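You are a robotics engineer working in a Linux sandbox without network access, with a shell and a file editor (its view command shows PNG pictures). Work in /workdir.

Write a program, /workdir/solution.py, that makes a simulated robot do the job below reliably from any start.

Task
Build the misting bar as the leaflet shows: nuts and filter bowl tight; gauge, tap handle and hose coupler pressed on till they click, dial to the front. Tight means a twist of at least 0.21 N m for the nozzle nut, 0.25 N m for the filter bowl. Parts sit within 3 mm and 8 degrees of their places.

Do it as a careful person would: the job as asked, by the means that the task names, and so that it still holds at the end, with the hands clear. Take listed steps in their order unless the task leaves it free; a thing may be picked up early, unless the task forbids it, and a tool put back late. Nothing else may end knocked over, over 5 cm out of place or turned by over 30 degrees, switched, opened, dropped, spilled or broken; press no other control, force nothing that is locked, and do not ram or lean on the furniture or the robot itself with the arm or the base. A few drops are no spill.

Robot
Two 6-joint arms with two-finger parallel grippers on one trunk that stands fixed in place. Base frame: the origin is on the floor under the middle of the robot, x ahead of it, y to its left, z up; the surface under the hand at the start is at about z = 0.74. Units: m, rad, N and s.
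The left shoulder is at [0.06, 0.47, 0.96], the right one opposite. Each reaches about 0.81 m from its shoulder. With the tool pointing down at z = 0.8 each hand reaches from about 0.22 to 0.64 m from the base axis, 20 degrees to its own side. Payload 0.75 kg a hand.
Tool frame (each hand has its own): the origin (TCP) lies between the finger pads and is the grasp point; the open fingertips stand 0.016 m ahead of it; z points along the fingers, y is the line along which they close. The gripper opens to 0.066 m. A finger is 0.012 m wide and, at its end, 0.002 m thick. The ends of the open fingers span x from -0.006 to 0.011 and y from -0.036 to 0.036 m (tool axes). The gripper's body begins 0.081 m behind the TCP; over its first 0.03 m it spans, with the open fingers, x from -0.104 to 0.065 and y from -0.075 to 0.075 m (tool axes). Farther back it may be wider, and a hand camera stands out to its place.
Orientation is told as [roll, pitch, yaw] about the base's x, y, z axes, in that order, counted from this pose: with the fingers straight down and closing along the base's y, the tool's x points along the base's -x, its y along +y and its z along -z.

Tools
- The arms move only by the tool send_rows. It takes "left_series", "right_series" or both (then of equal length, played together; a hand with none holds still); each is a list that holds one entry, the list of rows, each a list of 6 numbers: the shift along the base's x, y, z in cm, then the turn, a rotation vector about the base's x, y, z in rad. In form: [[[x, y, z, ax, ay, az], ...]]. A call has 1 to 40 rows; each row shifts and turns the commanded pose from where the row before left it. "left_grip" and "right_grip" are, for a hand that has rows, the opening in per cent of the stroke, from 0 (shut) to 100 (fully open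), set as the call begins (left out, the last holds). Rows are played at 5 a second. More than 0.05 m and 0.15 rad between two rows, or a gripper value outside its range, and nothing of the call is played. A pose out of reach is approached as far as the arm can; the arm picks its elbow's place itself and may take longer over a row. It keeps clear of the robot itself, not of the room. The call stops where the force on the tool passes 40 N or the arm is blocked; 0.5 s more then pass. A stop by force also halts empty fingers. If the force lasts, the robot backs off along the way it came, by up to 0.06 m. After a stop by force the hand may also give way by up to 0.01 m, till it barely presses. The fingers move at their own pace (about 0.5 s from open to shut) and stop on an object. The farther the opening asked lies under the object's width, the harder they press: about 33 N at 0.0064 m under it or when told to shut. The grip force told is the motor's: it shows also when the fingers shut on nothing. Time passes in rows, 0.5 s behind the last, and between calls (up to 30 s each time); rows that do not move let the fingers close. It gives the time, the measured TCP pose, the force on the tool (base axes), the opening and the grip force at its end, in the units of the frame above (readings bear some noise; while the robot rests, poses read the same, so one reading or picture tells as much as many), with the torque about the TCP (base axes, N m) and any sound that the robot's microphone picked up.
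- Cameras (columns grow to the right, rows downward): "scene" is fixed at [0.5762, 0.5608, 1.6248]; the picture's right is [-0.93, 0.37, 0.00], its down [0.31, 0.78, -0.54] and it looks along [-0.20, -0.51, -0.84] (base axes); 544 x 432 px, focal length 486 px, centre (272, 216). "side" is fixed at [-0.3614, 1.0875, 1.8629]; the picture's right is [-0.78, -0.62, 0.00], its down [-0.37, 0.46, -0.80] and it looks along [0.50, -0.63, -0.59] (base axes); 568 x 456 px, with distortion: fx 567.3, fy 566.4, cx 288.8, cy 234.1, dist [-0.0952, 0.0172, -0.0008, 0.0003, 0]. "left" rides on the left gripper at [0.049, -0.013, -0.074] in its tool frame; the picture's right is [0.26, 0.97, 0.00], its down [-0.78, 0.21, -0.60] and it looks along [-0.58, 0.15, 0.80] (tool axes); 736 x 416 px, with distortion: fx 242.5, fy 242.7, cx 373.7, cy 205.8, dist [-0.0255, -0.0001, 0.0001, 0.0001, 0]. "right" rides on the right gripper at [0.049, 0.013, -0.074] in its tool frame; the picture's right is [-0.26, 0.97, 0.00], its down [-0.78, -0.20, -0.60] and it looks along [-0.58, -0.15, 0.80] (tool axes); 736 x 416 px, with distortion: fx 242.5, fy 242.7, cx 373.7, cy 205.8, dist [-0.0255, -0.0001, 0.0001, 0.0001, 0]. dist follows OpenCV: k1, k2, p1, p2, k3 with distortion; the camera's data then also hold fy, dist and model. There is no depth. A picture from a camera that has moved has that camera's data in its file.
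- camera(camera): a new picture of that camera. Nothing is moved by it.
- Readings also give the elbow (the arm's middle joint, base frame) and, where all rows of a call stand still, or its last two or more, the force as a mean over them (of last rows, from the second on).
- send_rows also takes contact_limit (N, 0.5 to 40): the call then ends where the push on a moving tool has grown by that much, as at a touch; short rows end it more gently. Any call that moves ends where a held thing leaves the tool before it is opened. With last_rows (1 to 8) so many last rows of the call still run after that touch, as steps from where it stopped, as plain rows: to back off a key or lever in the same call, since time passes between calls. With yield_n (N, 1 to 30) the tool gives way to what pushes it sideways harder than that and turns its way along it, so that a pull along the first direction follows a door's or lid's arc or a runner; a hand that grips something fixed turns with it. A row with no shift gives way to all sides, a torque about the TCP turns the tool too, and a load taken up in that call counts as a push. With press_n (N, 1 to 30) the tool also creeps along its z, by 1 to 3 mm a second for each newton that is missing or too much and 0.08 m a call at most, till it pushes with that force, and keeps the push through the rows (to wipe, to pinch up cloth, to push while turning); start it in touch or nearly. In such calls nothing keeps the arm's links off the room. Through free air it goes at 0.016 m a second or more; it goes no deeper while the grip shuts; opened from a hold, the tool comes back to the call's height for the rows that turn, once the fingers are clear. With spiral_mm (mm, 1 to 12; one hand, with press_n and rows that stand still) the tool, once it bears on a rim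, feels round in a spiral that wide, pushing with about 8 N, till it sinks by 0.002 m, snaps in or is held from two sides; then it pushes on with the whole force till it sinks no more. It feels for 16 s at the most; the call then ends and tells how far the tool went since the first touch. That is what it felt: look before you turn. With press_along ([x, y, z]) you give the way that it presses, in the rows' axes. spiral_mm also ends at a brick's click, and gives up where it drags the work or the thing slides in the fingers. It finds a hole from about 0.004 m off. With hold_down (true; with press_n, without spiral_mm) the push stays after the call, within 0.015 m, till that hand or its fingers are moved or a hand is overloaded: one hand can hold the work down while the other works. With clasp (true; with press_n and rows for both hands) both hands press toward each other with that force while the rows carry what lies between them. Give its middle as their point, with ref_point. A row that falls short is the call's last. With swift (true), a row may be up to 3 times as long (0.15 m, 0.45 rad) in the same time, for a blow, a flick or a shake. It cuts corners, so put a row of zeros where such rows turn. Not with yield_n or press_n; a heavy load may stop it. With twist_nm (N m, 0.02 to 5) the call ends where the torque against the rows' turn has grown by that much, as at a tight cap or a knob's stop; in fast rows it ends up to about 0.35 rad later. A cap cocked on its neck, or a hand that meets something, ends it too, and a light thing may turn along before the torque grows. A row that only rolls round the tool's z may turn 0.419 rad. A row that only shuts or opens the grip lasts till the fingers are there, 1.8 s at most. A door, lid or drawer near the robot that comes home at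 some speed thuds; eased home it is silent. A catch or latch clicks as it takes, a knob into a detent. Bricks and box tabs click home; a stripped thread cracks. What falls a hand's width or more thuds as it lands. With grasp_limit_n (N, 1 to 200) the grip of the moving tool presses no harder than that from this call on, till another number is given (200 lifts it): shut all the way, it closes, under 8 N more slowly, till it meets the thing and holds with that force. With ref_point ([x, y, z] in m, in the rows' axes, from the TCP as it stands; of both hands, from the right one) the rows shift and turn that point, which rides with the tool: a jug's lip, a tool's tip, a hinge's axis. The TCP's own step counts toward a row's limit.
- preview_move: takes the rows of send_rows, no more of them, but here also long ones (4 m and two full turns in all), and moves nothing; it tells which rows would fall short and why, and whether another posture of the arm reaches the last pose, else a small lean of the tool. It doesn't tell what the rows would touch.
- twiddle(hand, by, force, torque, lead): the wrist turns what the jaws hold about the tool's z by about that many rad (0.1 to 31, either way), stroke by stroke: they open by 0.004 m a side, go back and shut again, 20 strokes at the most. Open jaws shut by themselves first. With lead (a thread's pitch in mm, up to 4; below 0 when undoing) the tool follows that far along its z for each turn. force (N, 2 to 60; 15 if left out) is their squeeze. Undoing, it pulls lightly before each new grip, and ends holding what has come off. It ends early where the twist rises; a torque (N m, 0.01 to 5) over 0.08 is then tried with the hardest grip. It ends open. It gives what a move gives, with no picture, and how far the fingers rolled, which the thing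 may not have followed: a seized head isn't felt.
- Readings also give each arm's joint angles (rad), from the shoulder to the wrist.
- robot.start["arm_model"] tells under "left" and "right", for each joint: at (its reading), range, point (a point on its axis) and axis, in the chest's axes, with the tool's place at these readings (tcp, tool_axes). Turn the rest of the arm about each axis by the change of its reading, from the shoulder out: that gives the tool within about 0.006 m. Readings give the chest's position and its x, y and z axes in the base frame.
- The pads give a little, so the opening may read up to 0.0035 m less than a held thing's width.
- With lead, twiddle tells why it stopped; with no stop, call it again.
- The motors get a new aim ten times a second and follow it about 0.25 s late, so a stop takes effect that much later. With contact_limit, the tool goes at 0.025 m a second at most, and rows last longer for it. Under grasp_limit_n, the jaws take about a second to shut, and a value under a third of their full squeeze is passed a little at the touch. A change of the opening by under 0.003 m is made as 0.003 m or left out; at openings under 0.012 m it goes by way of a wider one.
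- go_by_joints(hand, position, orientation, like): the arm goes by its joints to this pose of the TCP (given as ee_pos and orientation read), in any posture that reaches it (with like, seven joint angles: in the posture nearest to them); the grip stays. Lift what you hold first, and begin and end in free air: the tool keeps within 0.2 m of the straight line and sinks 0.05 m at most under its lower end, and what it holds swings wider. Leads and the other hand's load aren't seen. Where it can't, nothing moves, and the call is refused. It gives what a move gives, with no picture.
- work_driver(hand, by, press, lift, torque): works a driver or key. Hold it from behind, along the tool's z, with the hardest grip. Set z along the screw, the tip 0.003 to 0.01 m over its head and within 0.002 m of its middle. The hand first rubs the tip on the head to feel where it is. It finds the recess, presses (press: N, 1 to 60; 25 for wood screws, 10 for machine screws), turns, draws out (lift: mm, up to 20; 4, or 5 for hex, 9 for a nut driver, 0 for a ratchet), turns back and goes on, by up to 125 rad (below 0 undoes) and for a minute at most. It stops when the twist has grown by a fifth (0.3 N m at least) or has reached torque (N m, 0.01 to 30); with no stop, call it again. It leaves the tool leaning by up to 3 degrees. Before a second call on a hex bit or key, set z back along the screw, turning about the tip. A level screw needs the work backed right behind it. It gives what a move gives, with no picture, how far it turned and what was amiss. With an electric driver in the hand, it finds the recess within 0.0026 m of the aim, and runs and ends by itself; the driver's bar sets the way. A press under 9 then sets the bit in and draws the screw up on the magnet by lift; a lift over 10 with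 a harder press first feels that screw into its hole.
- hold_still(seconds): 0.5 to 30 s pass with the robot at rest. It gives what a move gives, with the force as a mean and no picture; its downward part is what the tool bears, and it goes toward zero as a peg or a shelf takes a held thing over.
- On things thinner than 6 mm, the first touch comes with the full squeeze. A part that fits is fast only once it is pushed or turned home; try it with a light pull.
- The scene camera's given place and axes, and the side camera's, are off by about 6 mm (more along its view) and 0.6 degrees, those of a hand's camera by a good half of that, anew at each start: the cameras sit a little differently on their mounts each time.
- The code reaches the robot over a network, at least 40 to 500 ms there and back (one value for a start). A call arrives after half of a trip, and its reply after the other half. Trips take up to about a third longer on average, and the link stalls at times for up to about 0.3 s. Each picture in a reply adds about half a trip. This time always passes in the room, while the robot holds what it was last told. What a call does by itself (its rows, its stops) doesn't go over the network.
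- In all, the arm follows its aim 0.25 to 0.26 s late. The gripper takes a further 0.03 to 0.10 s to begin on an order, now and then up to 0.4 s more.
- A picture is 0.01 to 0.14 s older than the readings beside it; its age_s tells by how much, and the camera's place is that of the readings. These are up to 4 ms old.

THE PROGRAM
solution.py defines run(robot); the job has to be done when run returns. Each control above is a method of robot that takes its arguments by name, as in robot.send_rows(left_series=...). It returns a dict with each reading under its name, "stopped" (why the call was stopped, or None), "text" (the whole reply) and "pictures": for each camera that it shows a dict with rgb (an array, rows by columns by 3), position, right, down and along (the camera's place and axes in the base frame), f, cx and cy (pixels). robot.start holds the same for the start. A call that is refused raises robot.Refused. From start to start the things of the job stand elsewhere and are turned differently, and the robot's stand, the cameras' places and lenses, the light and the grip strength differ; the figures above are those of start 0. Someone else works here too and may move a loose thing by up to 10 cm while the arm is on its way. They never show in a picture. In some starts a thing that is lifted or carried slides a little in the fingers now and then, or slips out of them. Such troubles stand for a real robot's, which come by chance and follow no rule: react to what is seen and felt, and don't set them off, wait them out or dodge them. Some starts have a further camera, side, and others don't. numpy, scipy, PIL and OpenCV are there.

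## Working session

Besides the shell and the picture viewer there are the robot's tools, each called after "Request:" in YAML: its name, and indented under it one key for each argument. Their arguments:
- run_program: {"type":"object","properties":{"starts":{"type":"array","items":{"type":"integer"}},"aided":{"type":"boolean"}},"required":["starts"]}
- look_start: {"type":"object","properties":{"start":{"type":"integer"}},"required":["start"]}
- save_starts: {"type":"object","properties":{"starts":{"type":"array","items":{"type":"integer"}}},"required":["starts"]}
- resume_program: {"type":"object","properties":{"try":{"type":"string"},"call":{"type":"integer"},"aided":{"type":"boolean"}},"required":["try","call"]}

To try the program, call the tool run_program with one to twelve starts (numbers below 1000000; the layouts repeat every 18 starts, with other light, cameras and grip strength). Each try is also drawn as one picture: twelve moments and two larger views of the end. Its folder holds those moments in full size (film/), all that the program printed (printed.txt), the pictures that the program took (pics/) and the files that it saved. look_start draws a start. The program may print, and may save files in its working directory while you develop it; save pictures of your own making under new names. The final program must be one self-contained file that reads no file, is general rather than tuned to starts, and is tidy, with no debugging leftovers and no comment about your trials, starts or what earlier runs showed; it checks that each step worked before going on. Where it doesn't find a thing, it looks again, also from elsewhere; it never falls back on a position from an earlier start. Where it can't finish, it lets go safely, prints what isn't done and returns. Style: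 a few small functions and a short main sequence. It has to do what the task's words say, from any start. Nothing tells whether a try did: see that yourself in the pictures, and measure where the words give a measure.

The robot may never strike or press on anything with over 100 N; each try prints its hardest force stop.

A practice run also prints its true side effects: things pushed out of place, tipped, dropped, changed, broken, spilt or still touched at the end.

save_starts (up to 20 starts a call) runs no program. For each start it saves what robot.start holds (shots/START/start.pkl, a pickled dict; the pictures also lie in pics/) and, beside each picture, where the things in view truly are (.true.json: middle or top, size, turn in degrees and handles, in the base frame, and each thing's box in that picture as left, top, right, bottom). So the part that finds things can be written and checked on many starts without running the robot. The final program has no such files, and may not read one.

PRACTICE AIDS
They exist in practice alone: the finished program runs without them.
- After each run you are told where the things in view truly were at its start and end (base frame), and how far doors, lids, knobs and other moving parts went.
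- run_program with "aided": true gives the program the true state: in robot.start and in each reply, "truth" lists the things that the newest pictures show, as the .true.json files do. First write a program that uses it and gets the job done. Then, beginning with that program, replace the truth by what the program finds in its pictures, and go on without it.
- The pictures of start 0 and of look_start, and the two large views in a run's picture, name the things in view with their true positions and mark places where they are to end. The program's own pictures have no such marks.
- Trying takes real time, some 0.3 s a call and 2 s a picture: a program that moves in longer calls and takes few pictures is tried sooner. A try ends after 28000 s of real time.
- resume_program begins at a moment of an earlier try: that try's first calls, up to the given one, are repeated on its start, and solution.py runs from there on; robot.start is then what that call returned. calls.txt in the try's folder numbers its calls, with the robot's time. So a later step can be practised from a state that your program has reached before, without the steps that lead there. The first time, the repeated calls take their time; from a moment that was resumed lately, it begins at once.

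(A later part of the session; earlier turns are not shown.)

```bash
cd /workdir; wc -l src/*.py; cat mk.py; cat src/a_base.py src/b_model.py src/b_parts.py
```

```text
  223 src/a_base.py
   84 src/b_model.py
   93 src/b_parts.py
  184 src/c_vision.py
   76 src/d_arm.py
  144 src/e_find.py
  197 src/f_move.py
   84 src/g_plan.py
  128 src/h_bench.py
  361 src/i_job.py
 1574 total
"""mk.py final | mk.py dev [steps] [resume RUN K] [go]"""
import sys,glob,pickle,re
src=''.join(open(f).read() for f in sorted(glob.glob('/workdir/src/[a-z]_*.py')))
a=sys.argv[1:]
if a[0]=='final':
    out=''.join(l for l in src.splitlines(True) if not l.rstrip().endswith('# DEV'))
else:
    steps=eval(a[1]) if len(a)>1 and a[1][0] in '[(r' and a[1]!='resume' else range(18); res=None
    if 'resume' in a:
        i=a.index('resume'); res=glob.glob(f'/workdir/runs/{a[i+1]}*/state_{int(a[i+2]):02d}.pkl')[0]
        print('resume',res.split('/')[-2],'call',pickle.load(open(res,'rb'))['n'])
    out=src+open('/workdir/dev/tail.py').read()+f'\nSTEPS={list(steps)}\nRESUME={res!r}\nGO_ON={"go" in a}\nAGAIN={"again" in a}\nSETBACKS={([int(x[2:]) for x in a if x.startswith("s=")]+[3])[0]}\n'
open('/workdir/solution.py','w').write(out); compile(out,'solution.py','exec'); print(len(out.splitlines()),'lines')
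"""Builds the misting bar: finds each part with the hand cameras, fits it and checks it.

All places are in the bench frame: origin under the manifold's middle on the mat, axes as the base's.
"""
from functools import partial

import cv2
import numpy as np

MM = 1e-3
UP = np.array([0., 0., 1.])
SIDE = {'left': 1, 'right': -1}


# ---------------------------------------------------------------- poses

def rot(w):
    return cv2.Rodrigues(np.asarray(w, float))[0]


def rotvec(R):
    w = np.array([R[2, 1] - R[1, 2], R[0, 2] - R[2, 0], R[1, 0] - R[0, 1]]) / 2
    s, c = np.linalg.norm(w), (np.trace(R) - 1) / 2
    if s < 1e-3 and c < 0:
        return cv2.Rodrigues(np.array(R))[0].ravel()
    return w * np.arctan2(s, c) / max(s, 1e-12)


def rx(a):
    return rot([a, 0, 0])


def ry(a):
    return rot([0, a, 0])


def rz(a):
    return rot([0, 0, a])


def pose(R=np.eye(3), p=(0, 0, 0)):
    M = np.eye(4)
    M[:3, :3], M[:3, 3] = R, p
    return M


def inv(M):
    return pose(M[:3, :3].T, -M[:3, :3].T @ M[:3, 3])


def apply(M, X):
    return np.asarray(X) @ M[:3, :3].T + M[:3, 3]


def shifted(M, d):
    return pose(M[:3, :3], M[:3, 3] + d)


def twist(x, centre):
    """The shift x[:3] with the turn x[3:] about a centre."""
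    R = rot(x[3:])
    return pose(R, centre + x[:3] - R @ centre)


def offset(A, B):
    """The twist about B's origin that brings B to A."""
    return np.r_[A[:3, 3] - B[:3, 3], rotvec(A[:3, :3] @ B[:3, :3].T)]


def norm(v):
    return np.linalg.norm(v, axis=-1)


def unit(v):
    return v / np.maximum(norm(v), 1e-12)[..., None]


def angle(a, b):
    return np.arccos(np.clip(unit(a) @ unit(b), -1, 1))


# ---------------------------------------------------------------- arm kinematics (base frame)

DOWN = np.diag([-1., 1., -1.])
UPPER_ARM, FOREARM, HAND = np.array([0.06, 0, 0.3]), 0.3, 0.2
JOINT_LOW = np.array([-3., -1.7, 0.38, -2.9, 0.12, -2.95])
JOINT_HIGH = np.array([3., 1.2, 2.75, 2.9, 2.1, 2.95])


def shoulder(hand):
    return np.array([0.06, 0.47 * SIDE[hand], 0.96])


def forward(hand, q):
    """Tool pose, and a point on and the direction of each joint's axis."""
    A = rz(q[0])
    B = A @ ry(q[1])
    C = B @ ry(q[2])
    D = C @ rz(q[3])
    F = D @ ry(q[4])
    start = shoulder(hand)
    elbow = start + B @ UPPER_ARM
    wrist = elbow + C[:, 2] * FOREARM
    return (pose(F @ rz(q[5]), wrist + F[:, 2] * HAND), np.array([start, start, elbow, wrist, wrist, wrist]),
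            np.array([UP, A[:, 1], B[:, 1], C[:, 2], D[:, 1], F[:, 2]]))


def inverse(hand, M):
    """Joint angles for a tool pose; the arm is stretched toward a pose out of reach."""
    w = M[:3, 3] - M[:3, 2] * HAND - shoulder(hand)
    upper, crank = norm(UPPER_ARM), np.arctan2(UPPER_ARM[0], UPPER_ARM[2])
    bend = np.arccos(np.clip((w @ w - upper ** 2 - FOREARM ** 2) / (2 * upper * FOREARM), -1, 1))
    waist = np.arctan2(w[1], w[0])
    lift = (np.arctan2(norm(w[:2]), w[2]) - crank
            - np.arctan2(FOREARM * np.sin(bend), upper + FOREARM * np.cos(bend)))
    R = (rz(waist) @ ry(lift + bend + crank)).T @ M[:3, :3]
    return np.array([waist, lift, bend + crank, np.arctan2(R[1, 2], R[0, 2]),
                     np.arccos(np.clip(R[2, 2], -1, 1)), np.arctan2(R[2, 1], -R[2, 0])])


# ---------------------------------------------------------------- shapes

class Shape:
    """Convex solids, each (round, pose, half sizes, colour); a round one is a cone's frustum along its z."""

    def __init__(self, solids):
        self.solids = solids
        self.round, self.pose, self.size, self.rgb = (np.array(column) for column in zip(*solids))
        self.radius = np.where(self.round, np.hypot(self.size[:, :2].max(1), self.size[:, 2]), norm(self.size))

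    def at(self, M):
        return Shape([(rnd, M @ P, size, rgb) for rnd, P, size, rgb in self.solids])

    def __add__(self, other):
        return Shape(self.solids + other.solids) if other else self

    def points(self, j, U):
        """Points of the solids j, given in coordinates that run from -1 to 1 across each."""
        z = self.size[j]
        r = (z[:, 0] + z[:, 1] + (z[:, 1] - z[:, 0]) * U[:, 2]) / 2
        P = U * np.where(self.round[j, None], np.c_[r, r, z[:, 2]], z)
        return np.einsum('kab,kb->ka', self.pose[j, :3, :3], P) + self.pose[j, :3, 3]

    def distance(self, X, within=0.03):
        """Least signed distance of the points X from the solids."""
        i, j = np.nonzero(norm(X[:, None] - self.pose[:, :3, 3]) < self.radius + within)
        p, z = np.einsum('kab,ka->kb', self.pose[j, :3, :3], X[i] - self.pose[j, :3, 3]), self.size[j]
        r = (z[:, 0] + z[:, 1] + (z[:, 1] - z[:, 0]) * np.clip(p[:, 2] / z[:, 2], -1, 1)) / 2
        d = np.abs(p) - z
        d[self.round[j], :2] = np.c_[norm(p[:, :2]) - r, 0 * r - 1][self.round[j]]
        return (norm(np.maximum(d, 0)) + np.minimum(d.max(1), 0)).min(initial=within)

    def cast(self, eye, D):
        """Nearest solid (or -1), its distance and its normal along the unit rays D."""
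        v = self.pose[:, :3, 3] - eye
        gap = norm(v) ** 2 - self.radius ** 2
        i, j = np.nonzero(D @ v.T >= np.where(gap > 0, np.sqrt(np.abs(gap)), -np.inf))
        R, z, rnd, k = self.pose[:, :3, :3], self.size[j], self.round[j], np.arange(len(i))
        p, d = np.einsum('jab,ja->jb', R, -v)[j], np.einsum('kab,ka->kb', R[j], D[i])
        d = np.where(np.abs(d) < 1e-9, 1e-9, d)
        enter, leave = (-np.sign(d) * z - p) / d, (np.sign(d) * z - p) / d
        face = np.where(rnd, 2, enter.argmax(1))
        t, n = enter[k, face], np.zeros_like(d)
        n[k, face] = -np.sign(d[k, face])
        taper = (z[:, 1] - z[:, 0]) / (2 * z[:, 2])
        r = (z[:, 0] + z[:, 1]) / 2 + taper * p[:, 2]
        a = d[:, 0] ** 2 + d[:, 1] ** 2 - (taper * d[:, 2]) ** 2
        b = p[:, 0] * d[:, 0] + p[:, 1] * d[:, 1] - taper * d[:, 2] * r
        c = p[:, 0] ** 2 + p[:, 1] ** 2 - r * r
        cap, root = (a * t + 2 * b) * t + c <= 0, (-b - np.sqrt(np.maximum(b * b - a * c, 0))) / a
        wall = rnd & ~cap & (b * b > a * c) & (root >= t) & (root <= leave[:, 2])
        hit = np.where(rnd, cap | wall, t < leave.min(1))
        t = np.where(wall, root, t)
        n[wall] = unit(np.c_[unit((p + t[:, None] * d)[wall, :2]), -taper[wall]])
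        k = k[hit & (t > 0)]
        k = k[np.argsort(-t[k])]
        who, far, N = np.full(len(D), -1), np.full(len(D), 9.), np.zeros((len(D), 3))
        who[i[k]], far[i[k]], N[i[k]] = j[k], t[k], np.einsum('kab,kb->ka', R[j[k]], n[k])
        return who, far, N

    def outline(self, eye, gap):
        """Points on the solids' edges and limbs as seen from eye: solid, coordinates, and those of a neighbour."""
        found = []
        for j, (rnd, M, z, _) in enumerate(self.solids):
            e = (eye - M[:3, 3]) @ M[:3, :3]
            step, flat = gap * max(norm(e) - self.radius[j] / 2, 0.1), z[2] < 0.2 * MM

            def ticks(half):
                n = max(1, int(2 * half / step))
                return ((np.arange(n) + .5) * 2 / n - 1)[:, None] + [0, 1e-3]

            if rnd:
                for side in (1,) if flat else (-1, 1):
                    a = ticks(max(np.pi * z[max(side, 0)], 4 * step)) * np.pi
                    found.append((j, np.dstack([np.cos(a), np.sin(a), 0 * a + side])))
                c = (z[0] + z[1] + (z[1] - z[0]) * e[2] / z[2]) / 2 / max(norm(e[:2]), 1e-9)
                if abs(c) < 1 and z[2] > step / 4:
                    t = ticks(z[2])
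                    for a in np.arctan2(e[1], e[0]) + np.arccos(c) * np.array([-1, 1]):
                        found.append((j, np.dstack([0 * t + np.cos(a), 0 * t + np.sin(a), t])))
                continue
            for k in range(2 if flat else 3):
                t, m, n = ticks(z[k]), (k + 1) % 3, (k + 2) % 3
                for a, b in (-1, -1), (-1, 1), (1, -1), (1, 1):
                    if (a * e[m] > z[m] or b * e[n] > z[n]) and not (flat and (b, a)[k] < 0):
                        found.append((j, np.roll(np.dstack([t, 0 * t + a, 0 * t + b]), k, 2)))
        U = np.concatenate([u for _, u in found])
        return np.concatenate([np.full(len(u), j) for j, u in found]), U[:, 0], U[:, 1]


def box(centre, size, rgb, yaw=0.):
    """A box, in millimetres."""
    return [(False, pose(rz(yaw), np.array(centre) * MM), np.array(size) * MM / 2, rgb)]


def turned(rgb, *profile, at=(0, 0, 0), axis=np.eye(3)):
    """A turned body from (height, diameter) pairs, in millimetres."""
    return [(True, pose(axis, (at + axis[:, 2] * (z0 + z1) / 2) * MM), np.array([d0, d1, z1 - z0]) * MM / 2, rgb)
            for (z0, d0), (z1, d1) in zip(profile, profile[1:]) if z1 > z0]


def disc(rgb, z, diameter, **place):
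    return turned(rgb, (z, diameter), (z + 0.1, diameter), **place)


# ---------------------------------------------------------------- the bench and the hand (mm)

MAT, TABLE, STEEL, LABEL = (104, 135, 143), (125, 132, 134), (168, 171, 172), (80, 125, 75)
WHITE, GREY, MESH, HOLE = (203, 204, 204), (148, 156, 156), (105, 115, 118), (75, 78, 78)
BLACK, DARK, BRASS, GLASS = (52, 57, 59), (11, 12, 12), (160, 132, 52), (100, 121, 137)
ORANGE, BLUE, GREEN, LIME = (208, 115, 48), (52, 93, 195), (78, 162, 90), (110, 195, 62)
RED, YELLOW = (185, 67, 60), (202, 185, 60)
ALONG_Y, FACING_FRONT = rx(-np.pi / 2), ry(-np.pi / 2)
OUTLET_Y = (211.8, 153.8, 95.8, 37.8)
FILTER_Y, GAUGE_Y, TAP_Y, SPIGOT_Y = -35., -104.9, -160.9, -214.8
TABLE_Z = -7.5


def manifold(bands):
    s = box((0, 0, 4), (79.1, 478.7, 8.1), (100, 130, 138)) + box((0, 0, 8.1), (79.1, 478.7, .1), STEEL)
    s += box((-28.6, 124.9, 8.2), (15.7, 149.6, .2), LABEL)
    s += turned(WHITE, (-215, 25), (228, 25), (228, 27.5), (236.5, 27.5), at=(0, 0, 25.8), axis=ALONG_Y)
    for y, band in zip(OUTLET_Y, bands):
        at = (0, y, 0)
        s += turned(WHITE, (26, 18), (39, 26.8), (46.3, 26.8), (46.3, 22.4), (59.4, 22.4), at=at)
        s += turned(band, (39.1, 27.4), (46.1, 27.4), at=at) + disc(HOLE, 59.4, 13.4, at=at)
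    at = (0, FILTER_Y, 0)
    s += turned(BLACK, (12, 46.6), (40.8, 46.6), (40.8, 53.6), (46.6, 53.6), (46.6, 41.6), (59.2, 41.6), at=at)
    s += disc(DARK, 59.2, 26.6, at=at)
    at = (0, GAUGE_Y, 0)
    s += turned(WHITE, (25.8, 27.1), (39.8, 27.1), (39.8, 21), (54.6, 21), at=at) + disc(HOLE, 54.6, 9.8, at=at)
    s += turned(BRASS, (12, 31.9), (40.4, 31.9), (48.7, 17.2), at=(0, TAP_Y, 0))
    s += box((0, TAP_Y, 52.9), (4.8, 8.9, 8.4), GREY)
    s += turned(WHITE, (14, 29.1), (44.8, 29.1), at=(0, SPIGOT_Y, 0))
    s += turned(BRASS, (44.8, 14.2), (62.4, 14.2), at=(0, SPIGOT_Y, 0))
    for y in 182.7, 66.7, -132.9:
        s += box((0, y, 23.1), (29.8, 8.6, 30.1), BLACK)
    return Shape(s)


def table():
    s = box((90, 0, TABLE_Z - 10), (700, 1300, 20), TABLE) + box((-49.8, 0, -3.8), (340, 879.8, 7.4), MAT)
    for y, width, top, hole in (285, 30.3, 22, 13), (342, 26.4, 10, 8.4):
        s += box((-35, y, top / 2), (220.7, width, top), WHITE)
        for x in -125, -65, -5, 55:
            s += disc(HOLE, top, hole, at=(x, y, 0))
    for x in -46, -14:
        s += box((x, -300, 4.7), (6, 64, 9.5), WHITE)
    s += box((-29.9, -385.2, 8.1), (30.1, 30.1, 16.2), WHITE) + disc(HOLE, 16.2, 9.5, at=(-29.9, -385.2, 0))
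    return Shape(s)


FIXTURES = table()
MOUNT = {'left': pose(rot([-0.5445, -0.4191, 1.263]), [0.0487, -0.0127, -0.074]),
         'right': pose(rot([-0.4489, -0.5835, 1.7597]), [0.0485, 0.0133, -0.0748])}
STROKE = 0.066
PINCH = np.array([3.2, 0, 12]) * MM
FINGER_EDGES = np.array([[(-1.3, -0.1, 15.85), (-25.2, 6.6, -49.6)], [(-1.3, -0.1, 15.85), (7.3, 0, 16)],
                         [(8.4, 2, 16), (19.6, 26.3, -39.6)]])
FINGER_WEDGE = np.array([(-1.3, 0, 16), (8.4, 0, 16), (8.4, 2, 16), (-1.3, 2, 16),
                         (-25.2, 6.6, -50), (19.6, 5.6, -39.6), (19.6, 26.3, -39.6), (-21.5, 26.3, -39.6)])
FINGER_BASE = np.array([(x, y, z) for y in (6.5, 26.5) for x, z in (
    (19, -38), (28, -45), (31, -53), (29, -62), (23, -68), (23, -85), (-28, -85), (-28, -56), (-25, -49))])


def both_fingers(points, opening):
    """Points of one finger (mm, y from its tip's face) for each of the two, in the tool frame."""
    return [(points * MM + [0, opening / 2, 0]) * [1, side, 1] for side in (-1, 1)]


def skin(corners, n):
    """Points on the edges and inside of a block given by two faces of four corners each."""
    a, b, c = (t[..., None] for t in np.meshgrid(*[np.linspace(0, 1, k) for k in n], indexing='ij'))
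    low, high = ((1 - b) * ((1 - a) * f[0] + a * f[1]) + b * ((1 - a) * f[3] + a * f[2]) for f in (corners[:4], corners[4:]))
    return ((1 - c) * low + c * high).reshape(-1, 3)


def block(x0, x1, y0, y1, z0, z1, n):
    return skin(np.array([(x, y, z) for z in (z0, z1) for x, y in ((x0, y0), (x1, y0), (x1, y1), (x0, y1))]), n)


FINGER_TIP = skin(FINGER_WEDGE, (4, 2, 15))
FINGER_ROOT = block(-28, 30, 6.5, 27, -48, -78, (4, 2, 3))
PALM = np.r_[block(-104, 65, -75, 75, -81, -140, (9, 8, 2)), block(35, 72, -38, 38, -62, -81, (3, 5, 1)),
             block(-45, 45, -45, 45, -185, -240, (2, 2, 2))] * MM
BEHIND = Shape(box((250, 190, 55), (190, 300, 125), GREY)
               + [(False, pose(ry(0.42), (0.275, -0.19, 0.135)), np.array([0.04, 0.255, 0.175]), GREY)])


# ---------------------------------------------------------------- the parts (mm, z up as fitted, origin at the foot)

LEANS = np.radians([0, 12, 24, 34, 42, 50, 57, 64, 77, 90, 103, 120, 140])


def pinching(point, lean, yaw=0.):
    """The tool's pose when it pinches a point, leaning about the closing line."""
    R = rz(yaw) @ ry(-lean) @ DOWN
    return pose(R, point - R @ PINCH)


class Grasp:
    """A way to hold a part: the tool's pose on it, the width between the fingers, how far they open, and a price."""

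    def __init__(self, G, width, room, price):
        self.G, self.width, self.opening, self.price = G, width * MM, min((width + room) * MM, STROKE), price


def pinches(point, width, turn=np.eye(3), leans=np.r_[LEANS, -LEANS[1:]], price=0.):
    """The grasps across a width at a point of a part: at all leans, and for tight spots shallower and narrower."""
    return [Grasp(pose(turn, np.array(point) * MM) @ pinching(np.zeros(3), lean) @ pose(p=-UP * shallow * MM),
                  width, room, price + extra)
            for lean in leans for shallow, room, extra in ((0, 15, 0), (2.5, 10, 0.8), (4.5, 7, 3))]


def endwise(length):
    """The grasps across the two ends of a lying part."""
    return pinches((0, 0, length / 2), length, rx(np.pi / 2), [0], 1)


class Kind:
    """A kind of part: its shape, the colour that it is found by, the tilts at which it rests and its grasps."""

    def __init__(self, name, solids, colour, tilts, grasps, symmetry=0):
        self.name, self.shape, self.colour, self.grasps = name, Shape(solids), colour, grasps
        self.symmetry = symmetry
        self.spins = np.array([pose(rz(2 * np.pi * k / (symmetry or 24))) for k in range(symmetry or 24)])
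        self.hull = np.concatenate([self.shape.points(*self.shape.outline(eye, 0.01)[:2])
                                    for eye in np.array([[.2, .2, .2], [-.2, -.2, -.2]])])
        self.height = self.hull[:, 2].max()
        self.middle = UP * self.height / 2
        self.extent = norm(self.hull - self.middle).max()
        self.key_height = min(self.height / 2, 15 * MM)
        turns = [rz(yaw) @ ry(tilt) for tilt in np.radians(tilts)
                 for yaw in (np.arange(18) * np.pi / 9 if symmetry or abs(np.sin(tilt)) > 0.1 else [0])]
        self.rests = [(R, -((self.hull - self.middle) @ R[2]).min()) for R in turns]
        self.stands, self.holders = list(self.rests), []

    def turn_between(self, A, B):
        """The angle between two poses, leaving out turns that the part's symmetry hides."""
        if not self.symmetry:
            return angle(A[:3, 2], B[:3, 2])
        return min(norm(offset(spun, B)[3:]) for spun in A @ self.spins)

    def levelled(self, M):
        """The same pose of a round part with its y axis level."""
        return M if self.symmetry else M @ pose(rz(np.arctan2(M[2, 1], M[2, 0]) * (abs(M[2, 2]) < 0.99)))


def nozzle(name, rgb):
    return Kind(name, turned(rgb, (0, 5.6), (1, 7.7), (6.1, 7.7), (6.1, 18.9), (9, 18.9), (9, 12.9), (21.4, 12.9),
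                             (25.1, 8.9)) + disc(WHITE, 25.1, 5), rgb, (0, 43, 103), pinches((0, 0, 16.5), 12.9) + endwise(25.1))


STRAINER = Kind('tip strainer', turned(MESH, (0, 9.7), (1.6, 11.9), (19.5, 11.9))
                + turned(GREEN, (19.5, 18.9), (28.3, 18.9)) + disc((27, 58, 30), 28.3, 9.2),
                GREEN, (0, 50, 80, 180), pinches((0, 0, 24.5), 18.9) + endwise(28.3))
NOZZLES = {ORANGE: nozzle('orange nozzle', ORANGE), BLUE: nozzle('blue nozzle', BLUE)}
NUT = Kind('nozzle nut', turned(BLACK, (0, 31.5), (18.6, 31.5), (18.6, 30.3), (23.6, 30.3), (25.3, 27.5))
           + disc(DARK, 25.3, 14.2), BLACK, (0, 90), pinches((0, 0, 12), 31) + endwise(25.3))
RING = Kind('sealing ring', sum((turned(RED, (-4, 5.4), (4, 5.4), at=rz(a) @ [23.65, 0, 2.3], axis=rz(a) @ ALONG_Y)
                                 for a in np.arange(20) * np.pi / 10), []),
            RED, (0,), pinches((0, 23.5, 3.5), 4)[::3] + pinches((0, -23.5, 3.5), 4)[::3])
SCREEN = Kind('filter screen', turned(YELLOW, (0, 25.5), (5.6, 25.5)) + turned(MESH, (5.6, 23.5), (47.6, 23.5))
              + turned(YELLOW, (47.6, 25.5), (53.2, 25.5)) + disc((45, 45, 30), 53.2, 17.5)
              + disc((45, 45, 30), -0.1, 17.5), YELLOW, (0, 90), pinches((0, 0, 42), 25) + endwise(53.2))
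BOWL = Kind('filter bowl', turned(BLACK, (0, 53.9), (11.4, 53.9)) + turned(GLASS, (11.4, 46.2), (53, 46.2), (56, 43.6)),
            BLACK, (0, 90), pinches((0, 0, 40), 46.2))
GAUGE = Kind('gauge', turned(BRASS, (0, 8.1), (12.5, 8.1), (12.5, 14.9), (22, 14.9))
             + turned(BLACK, (-10.5, 41.4), (10.7, 41.4), at=(0, 0, 42.5), axis=FACING_FRONT)
             + disc(WHITE, 10.7, 38.1, at=(0, 0, 42.5), axis=FACING_FRONT),
             BLACK, (0, 90, -90), pinches((0, 0, 42.5), 41.4) + pinches((0, 0, 42.5), 41.4, rz(np.pi))
             + sum((pinches((0, 0, 42.5), 41.4, rx(a), [np.pi / 2, -np.pi / 2], 1) for a in (-.9, -.45, .45, .9)), []), 1)
HANDLE = Kind('tap handle', box((0, 0, 6), (12.8, 18, 12), RED) + box((0, 0, 17.8), (9, 43.3, 11.6), RED),
              RED, (0, 98), pinches((0, 0, 18), 9, rz(np.pi / 2))
              + sum((pinches((x, 0, 17.8), 43.3, price=1)[::3] for x in (-3, 0, 3)), []), 2)
COUPLER = Kind('hose coupler', turned(LIME, (0, 28.5), (23, 28.5))
               + turned(GREY, (23, 28.2), (30, 23.4), (30, 11.7), (49, 11.7)), LIME, (0, 90), pinches((0, 0, 15), 28) + endwise(49))
RING.rests.append((np.eye(3), 12 * MM))
GAUGE.stands = GAUGE.rests[18:]
GAUGE.holders = [pose(rz(yaw), np.array([-29.9, -385.2, 3.7]) * MM) for yaw in np.arange(12) * np.pi / 6]
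```

```bash
cd /workdir; cat src/f_move.py src/g_plan.py
```

```text
# ---------------------------------------------------------------- moving an arm

REACH = 0.596
PLAY, PLAY_BY_LOAD = np.array([2.2, 2.2, 6.5, 2.3, 2.8, 1.8]) * 1e-3, np.array([0, 0.028, 0, 0, 0, 0])
SAG = np.array([0, 0.044, 0.025, 0.03, 0.03, 0])
STIFFNESS = np.array([350., 480., 300., 150., 150., 8.])
MOST_BIAS = np.repeat([12 * MM, 0.04], 3)
CRUISE = 0.17
TRUNK_FRONT, TRUNK_TOP = 0.165, 1.0


class Setback(Exception):
    """A move or a check did not come off; the step is begun again."""


def reading(reply, hand):
    roll, pitch, yaw = reply[hand + '_orientation']
    return pose(rz(yaw) @ ry(pitch) @ rx(roll) @ DOWN, reply[hand + '_ee_pos'])


def give(hand, q):
    """How far each joint sags from its aim, and how far it trails it through friction."""
    M, points, axes = forward(hand, q)
    masses = np.array([points[2], points[3], points[3] + 0.1 * M[:3, 2]])
    shares = np.array([[0, 0, 0], [.25, .25, .5], [0, .35, .65], [0, 0, 1], [0, 0, 1], [0, 0, 0]])
    load = (np.cross(shares @ masses - points, -UP) * axes).sum(1)
    return SAG * load, PLAY + PLAY_BY_LOAD * np.abs(load)


def bearing(hand, q):
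    """How far each joint's aim must lead for the fingertips to push straight down with one newton."""
    M, points, axes = forward(hand, q)
    return -np.cross(axes, apply(M, PINCH) - points)[:, 2] / STIFFNESS


def between(A, B, step, turn):
    """Evenly spaced poses after A up to B."""
    d = offset(B, A)
    n = int(max(norm(d[:3]) / step, norm(d[3:]) / turn)) + 1
    return [twist(d * k / n, A[:3, 3]) @ A for k in range(1, n + 1)]


class Arm:
    """One arm with its gripper and camera. Poses given to it are true poses on the bench."""

    def __init__(self, robot, hand):
        self.robot, self.hand, self.calibration = robot, hand, Calibration(hand)
        self.clicked, self.parked, self.pushing, self.taken_at = False, False, False, None
        self.note(robot.start)
        self.start_afresh()
        self.aim = pose(DOWN, self.aim[:3, 3])

    def note(self, reply):
        self.reply, self.read = reply, reading(reply, self.hand)
        self.width = reply[self.hand + '_grip_width']
        self.force = np.array(reply.get(self.hand + '_mean force', reply[self.hand + '_contact_force']))
        self.torque = np.array(reply[self.hand + '_ft_torque'])
        self.clicked |= any(sound in str(reply.get('heard')) for sound in ('snap', 'click'))

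    def start_afresh(self):
        """Takes the commanded pose to be the one that holds the hand where it is."""
        self.goal, self.due, self.trail, self.bias = self.read, inverse(self.hand, self.read), np.zeros(6), np.zeros(6)
        self.aim = forward(self.hand, self.due - give(self.hand, self.due)[0])[0]

    @property
    def pose(self):
        return self.calibration.true(self.read)

    def wrist(self, M):
        """The wrist's place from the shoulder, in the bench's axes."""
        return M[:3, 3] - HAND * M[:3, 2] - apply(self.calibration.frames()[0], shoulder(self.hand))

    def strain(self, M):
        """How awkward a tool pose is for the arm; infinite where it cannot take it."""
        q, reach = self.calibration.joints(M), norm(self.wrist(M))
        room = np.minimum(q - JOINT_LOW, JOINT_HIGH - q).min()
        if reach > REACH or room < 0:
            return np.inf
        body = apply(inv(self.calibration.frames()[0]) @ M, PALM)
        if ((body[:, 0] < TRUNK_FRONT) & (body[:, 2] < TRUNK_TOP)).any():
            return np.inf
        return (max(reach - 0.56, 0) / 0.03) ** 2 + (max(0.3 - room, 0) / 0.2) ** 2 + 0.3 * q[3] ** 2 + 0.05 * q[5] ** 2

    def within_reach(self, M):
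        """The pose, drawn level toward the shoulder as far as needed."""
        w = self.wrist(M)
        most = np.sqrt(max(REACH ** 2 - w[2] ** 2, 0.01))
        return shifted(M, np.r_[w[:2] * min(most / norm(w[:2]) - 1, 0), 0])

    def rows_to(self, target, last, push):
        """Rows to a pose as the robot reads it, allowing for the joints' sag and friction."""
        self.goal, start, rows = target, forward(self.hand, self.due)[0], []
        way = [start] + between(start, twist(self.bias, target[:3, 3]) @ target, 0.035, 0.125)
        if last and norm(offset(way[-1], way[-2])[:3]) > 12 * MM:
            way[-1:-1] = [twist(offset(way[-1], way[-2]) * t, way[-2][:3, 3]) @ way[-2] for t in (0.55, 0.85)]
        for M in way[1:]:
            q = inverse(self.hand, M)
            (sag, play), lead = give(self.hand, q), push * bearing(self.hand, q)
            moves = ((q - self.due) * self.trail >= 0) | (np.abs(q - self.due) > (0.8 if push else 0.2) * play)
            self.trail = np.where(moves, np.sign(q - self.due) * play, self.trail)
            if push and not self.pushing:
                self.trail[1:3] = (np.sign(lead) * play)[1:3]
            self.due, self.pushing = np.where(moves, q, self.due), push > 0
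            for aim in between(self.aim, forward(self.hand, self.due - sag + self.trail + lead)[0], 0.049, 0.148):
                d = offset(aim, self.aim).round(4)
                self.aim = twist(d, self.aim[:3, 3]) @ self.aim
                rows.append([float(v) for v in np.r_[(d[:3] * 100).round(2), d[3:]]])
        return rows

    def attempt(self, *poses, opening=None, wait=0, rest=0, push=0, **options):
        """Goes through the poses, pushing down with so many newtons; tells whether it was not stopped."""
        rows = sum((self.rows_to(self.calibration.read(M), M is poses[-1], push) for M in poses), [])
        rows, self.parked = [[0.] * 6] * wait + rows + [[0.] * 6] * rest, False
        if opening is not None:
            options[self.hand + '_grip'] = float(np.clip(opening / STROKE * 100, 0, 100))
        for first in range(0, len(rows), 40):
            self.note(self.robot.send_rows(**{self.hand + '_series': [rows[first:first + 40]]}, **options))
            trace(self, len(rows), push)  # DEV
            if self.reply['stopped'] or 'now the measured one' in self.reply['text']:
                self.start_afresh()
                return False
        return True

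    def move(self, *poses, **options):
        if not self.attempt(*poses, **options):
            raise Setback(f"the {self.hand} arm was stopped: {self.reply['stopped']}")

    def trim(self, gain=0.6, height=True):
        """Makes later aims allow for what the hand now misses its pose by, unless it stands on something."""
        share = gain * np.array([1, 1, height and self.force[2] < 4, 0.6, 0.6, 0.6])
        self.bias = np.clip(self.bias + share * offset(self.goal, self.read), -MOST_BIAS, MOST_BIAS)

    def error(self, M, point=PINCH):
        now = self.pose
        return np.r_[apply(M, point) - apply(now, point), rotvec(M[:3, :3] @ now[:3, :3].T)]

    def settle(self, M, within=1.2 * MM, tries=5):
        """Goes to a pose in free air and corrects the aim till the hand is there."""
        for _ in range(tries):
            self.move(M)
            d = self.error(M)
            self.trim()
            if (norm(d[:3] * [1, 1, 0.6]) < within and norm(d[3:]) < 0.02) or self.force[2] > 9:
                break
        if norm(d[:3]) > 7 * MM:
            self.bias = np.zeros(6)
            raise Setback(f'the {self.hand} hand does not get to its place')

    def sink(self, M, depth, step=3 * MM):
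        """Goes down from a pose in steps till the hand meets something; returns the way that is left."""
        lowest = apply(M, PINCH)[2] - depth
        for down in np.linspace(0, depth + 2 * MM, int(depth / step) + 3)[1:]:
            self.move(shifted(M, -UP * down), rest=2)
            lag = -self.error(shifted(M, -UP * down))[2]
            if self.force[2] > 7 or lag > 6 * MM or (self.force[2] > 4 and lag > 1.5 * MM):
                break
            if apply(self.pose, PINCH)[2] < lowest + 0.5 * MM:
                break
            self.trim(0.3, height=False)
        return apply(self.pose, PINCH)[2] - lowest

    def rise(self, height):
        self.move(self.within_reach(shifted(self.pose, UP * height)), rest=1)

    def travel(self, M, **options):
        """Goes up, across and down to a pose."""
        ends = [self.within_reach(shifted(P, UP * max(CRUISE - P[2, 3], 0))) for P in (self.pose, M)]
        q0, q1 = (self.calibration.joints(P) for P in ends)
        n = int(max(norm(ends[1][:3, 3] - ends[0][:3, 3]) / 0.03, np.abs(q1 - q0).max() / 0.1)) + 2
        across = [self.within_reach(pose(self.calibration.true(forward(self.hand, q0 + t * (q1 - q0))[0])[:3, :3],
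                                         (1 - t) * ends[0][:3, 3] + t * ends[1][:3, 3])) for t in np.linspace(0, 1, n)]
        self.move(*across, M, rest=1, **options)

    def park(self):
        if not self.parked:
            self.travel(self.calibration.true(pose(DOWN, [0.31, 0.55 * SIDE[self.hand], 1.03])), opening=STROKE)
            self.parked = True

    def grip(self, opening):
        self.move(opening=opening, rest=2)

    def picture(self):
        return self.robot.camera(camera=self.hand)['pictures'][self.hand]

    def view(self, picture, read, opening):
        """A picture of the hand's camera as a view from where the calibration puts it."""
        view = View(picture, self.calibration.camera(read)[0])
        view.hide_fingers(self.calibration.mount, opening)
        return view

    def viewpoint(self, point, heading, tilt):
        """The tool pose that has a point in clear view, from a heading and with a forward tilt."""
        R = rz(heading * SIDE[self.hand]) @ ry(-tilt) @ DOWN
        sight = unit(np.array([-0.24, 0.08 * SIDE[self.hand], 0.96]))
        return self.within_reach(pose(R, point - R @ (sight * 0.27 + self.calibration.mount[:3, 3])))


# ---------------------------------------------------------------- choosing grasps

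def clearance(M, opening, obstacles):
    """How far the hand keeps from the obstacles; its bulk counts as nearer than the fingertips."""
    tips = np.concatenate(both_fingers(FINGER_TIP, opening))
    bulk = np.concatenate(both_fingers(FINGER_ROOT, opening) + [PALM])
    return min(obstacles.distance(apply(M, tips), 6 * MM), obstacles.distance(apply(M, bulk), 12 * MM) - 6 * MM)


def hand_cost(arm, M, opening, obstacles, way):
    """The cost of the hand's coming to a pose from a point that lies `way` off it."""
    cost = arm.strain(M) + 1.5 * angle(M[:3, 2], -UP) ** 2
    if cost < np.inf:
        cost += 0.5 * arm.strain(shifted(M, way))
    if cost < np.inf:
        room = min(clearance(shifted(M, t * way), opening, obstacles) for t in (0, 0.5, 1))
        cost += ((6 * MM - room) / (3.5 * MM)) ** 2 if room > 0.3 * MM else np.inf
    return cost


def best_spin(arm, kind, M, grasp, obstacles, taking):
    """The cost of taking a part from a pose, or of putting it there, and that pose in its best spin."""
    options = [(np.inf, M)]
    for spun in M @ kind.spins:
        P = spun @ grasp.G
        if P[2, 2] < -0.4 and abs(P[2, 1]) < 0.3:
            P, way = (P, -0.04 * P[:3, 2]) if taking else (shifted(P, UP * 3 * MM), 0.04 * UP)
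            options.append((hand_cost(arm, P, grasp.opening, obstacles, way) + 20 * P[2, 1] ** 2, spun))
    return min(options, key=lambda option: option[0])


def usable(arms, kind, M, obstacles, taking, among=None):
    """For each arm and grasp that will do at a pose of the part, the cost and the pose in its best spin."""
    pairs = among if among is not None else [(arm, grasp) for arm in arms for grasp in kind.grasps]
    costs = {(arm, grasp): best_spin(arm, kind, M, grasp, obstacles, taking) for arm, grasp in pairs}
    return {pair: entry for pair, entry in costs.items() if entry[0] < np.inf}


def cheapest(takes, puts):
    """The cheapest (cost, arm, grasp, pose from, pose to) that both ends allow."""
    return min([(takes[pair][0] + puts[pair][0] + pair[1].price, *pair, takes[pair][1], puts[pair][1])
                for pair in takes if pair in puts], key=lambda move: move[0], default=(np.inf,))


def resting_places(kind, bench):
    """Poses in which a part may be set down: on free spots of the mat's front, or in its holder."""
    things, places = Shape(bench.scene().solids[2:]), []
    for middle in 0.15, 0, -0.15:
        spots = [np.array([x, middle + y, 0]) for x in (-0.16, -0.11) for y in (0, -0.04, 0.04)]
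        room, spot = max(((things.distance(spot[None], 0.075), spot) for spot in spots), key=lambda entry: entry[0])
        if room > kind.extent + 0.02:
            places += [pose(R, spot + UP * height - R @ kind.middle) for R, height in kind.stands]
    return places + kind.holders


def handiest(arms, poses, opening, obstacles):
    """The arm and the pose, of (price, pose) pairs, in which a hand best comes down on something."""
    options = [(price + hand_cost(arm, P, opening, obstacles, 0.03 * UP) + 0.3 * arm.parked, arm, P)
               for arm in arms for price, P in poses]
    cost, arm, P = min(options, key=lambda option: option[0])
    if cost == np.inf:
        raise Setback('no hand gets at the part')
    return arm, P


def strokes(arms, centre, opening, obstacles):
    """The arm, lean and range of yaws that turn a thing about its upright axis in the longest strokes."""
    options, yaws = [], np.arange(-2 * np.pi, 2 * np.pi, np.pi / 30)
    for arm in arms:
        for lean in np.r_[LEANS[:7], -LEANS[1:7]]:
            poses = [pinching(centre, lean, yaw) for yaw in yaws[:60]]
            fit = [hand_cost(arm, P, opening, obstacles, 0.02 * UP) - 1.5 * lean ** 2 < 3 for P in poses] * 2
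            joints, first = [arm.calibration.joints(P) for P in poses] * 2, 0
            for k in range(len(yaws)):
                if not fit[k] or not fit[k - 1] or np.abs(joints[k] - joints[k - 1]).max() > 0.6:
                    first = k
                elif yaws[k] - yaws[first] < 4.9:
                    options.append((np.log(yaws[k] - yaws[first] + 0.01) - 1.2 * abs(lean) - 0.2 * arm.parked,
                                    arm, lean, yaws[k], yaws[first]))
    if not options:
        raise Setback('no arm can turn the part')
    return max(options, key=lambda option: option[0])[1:]
```

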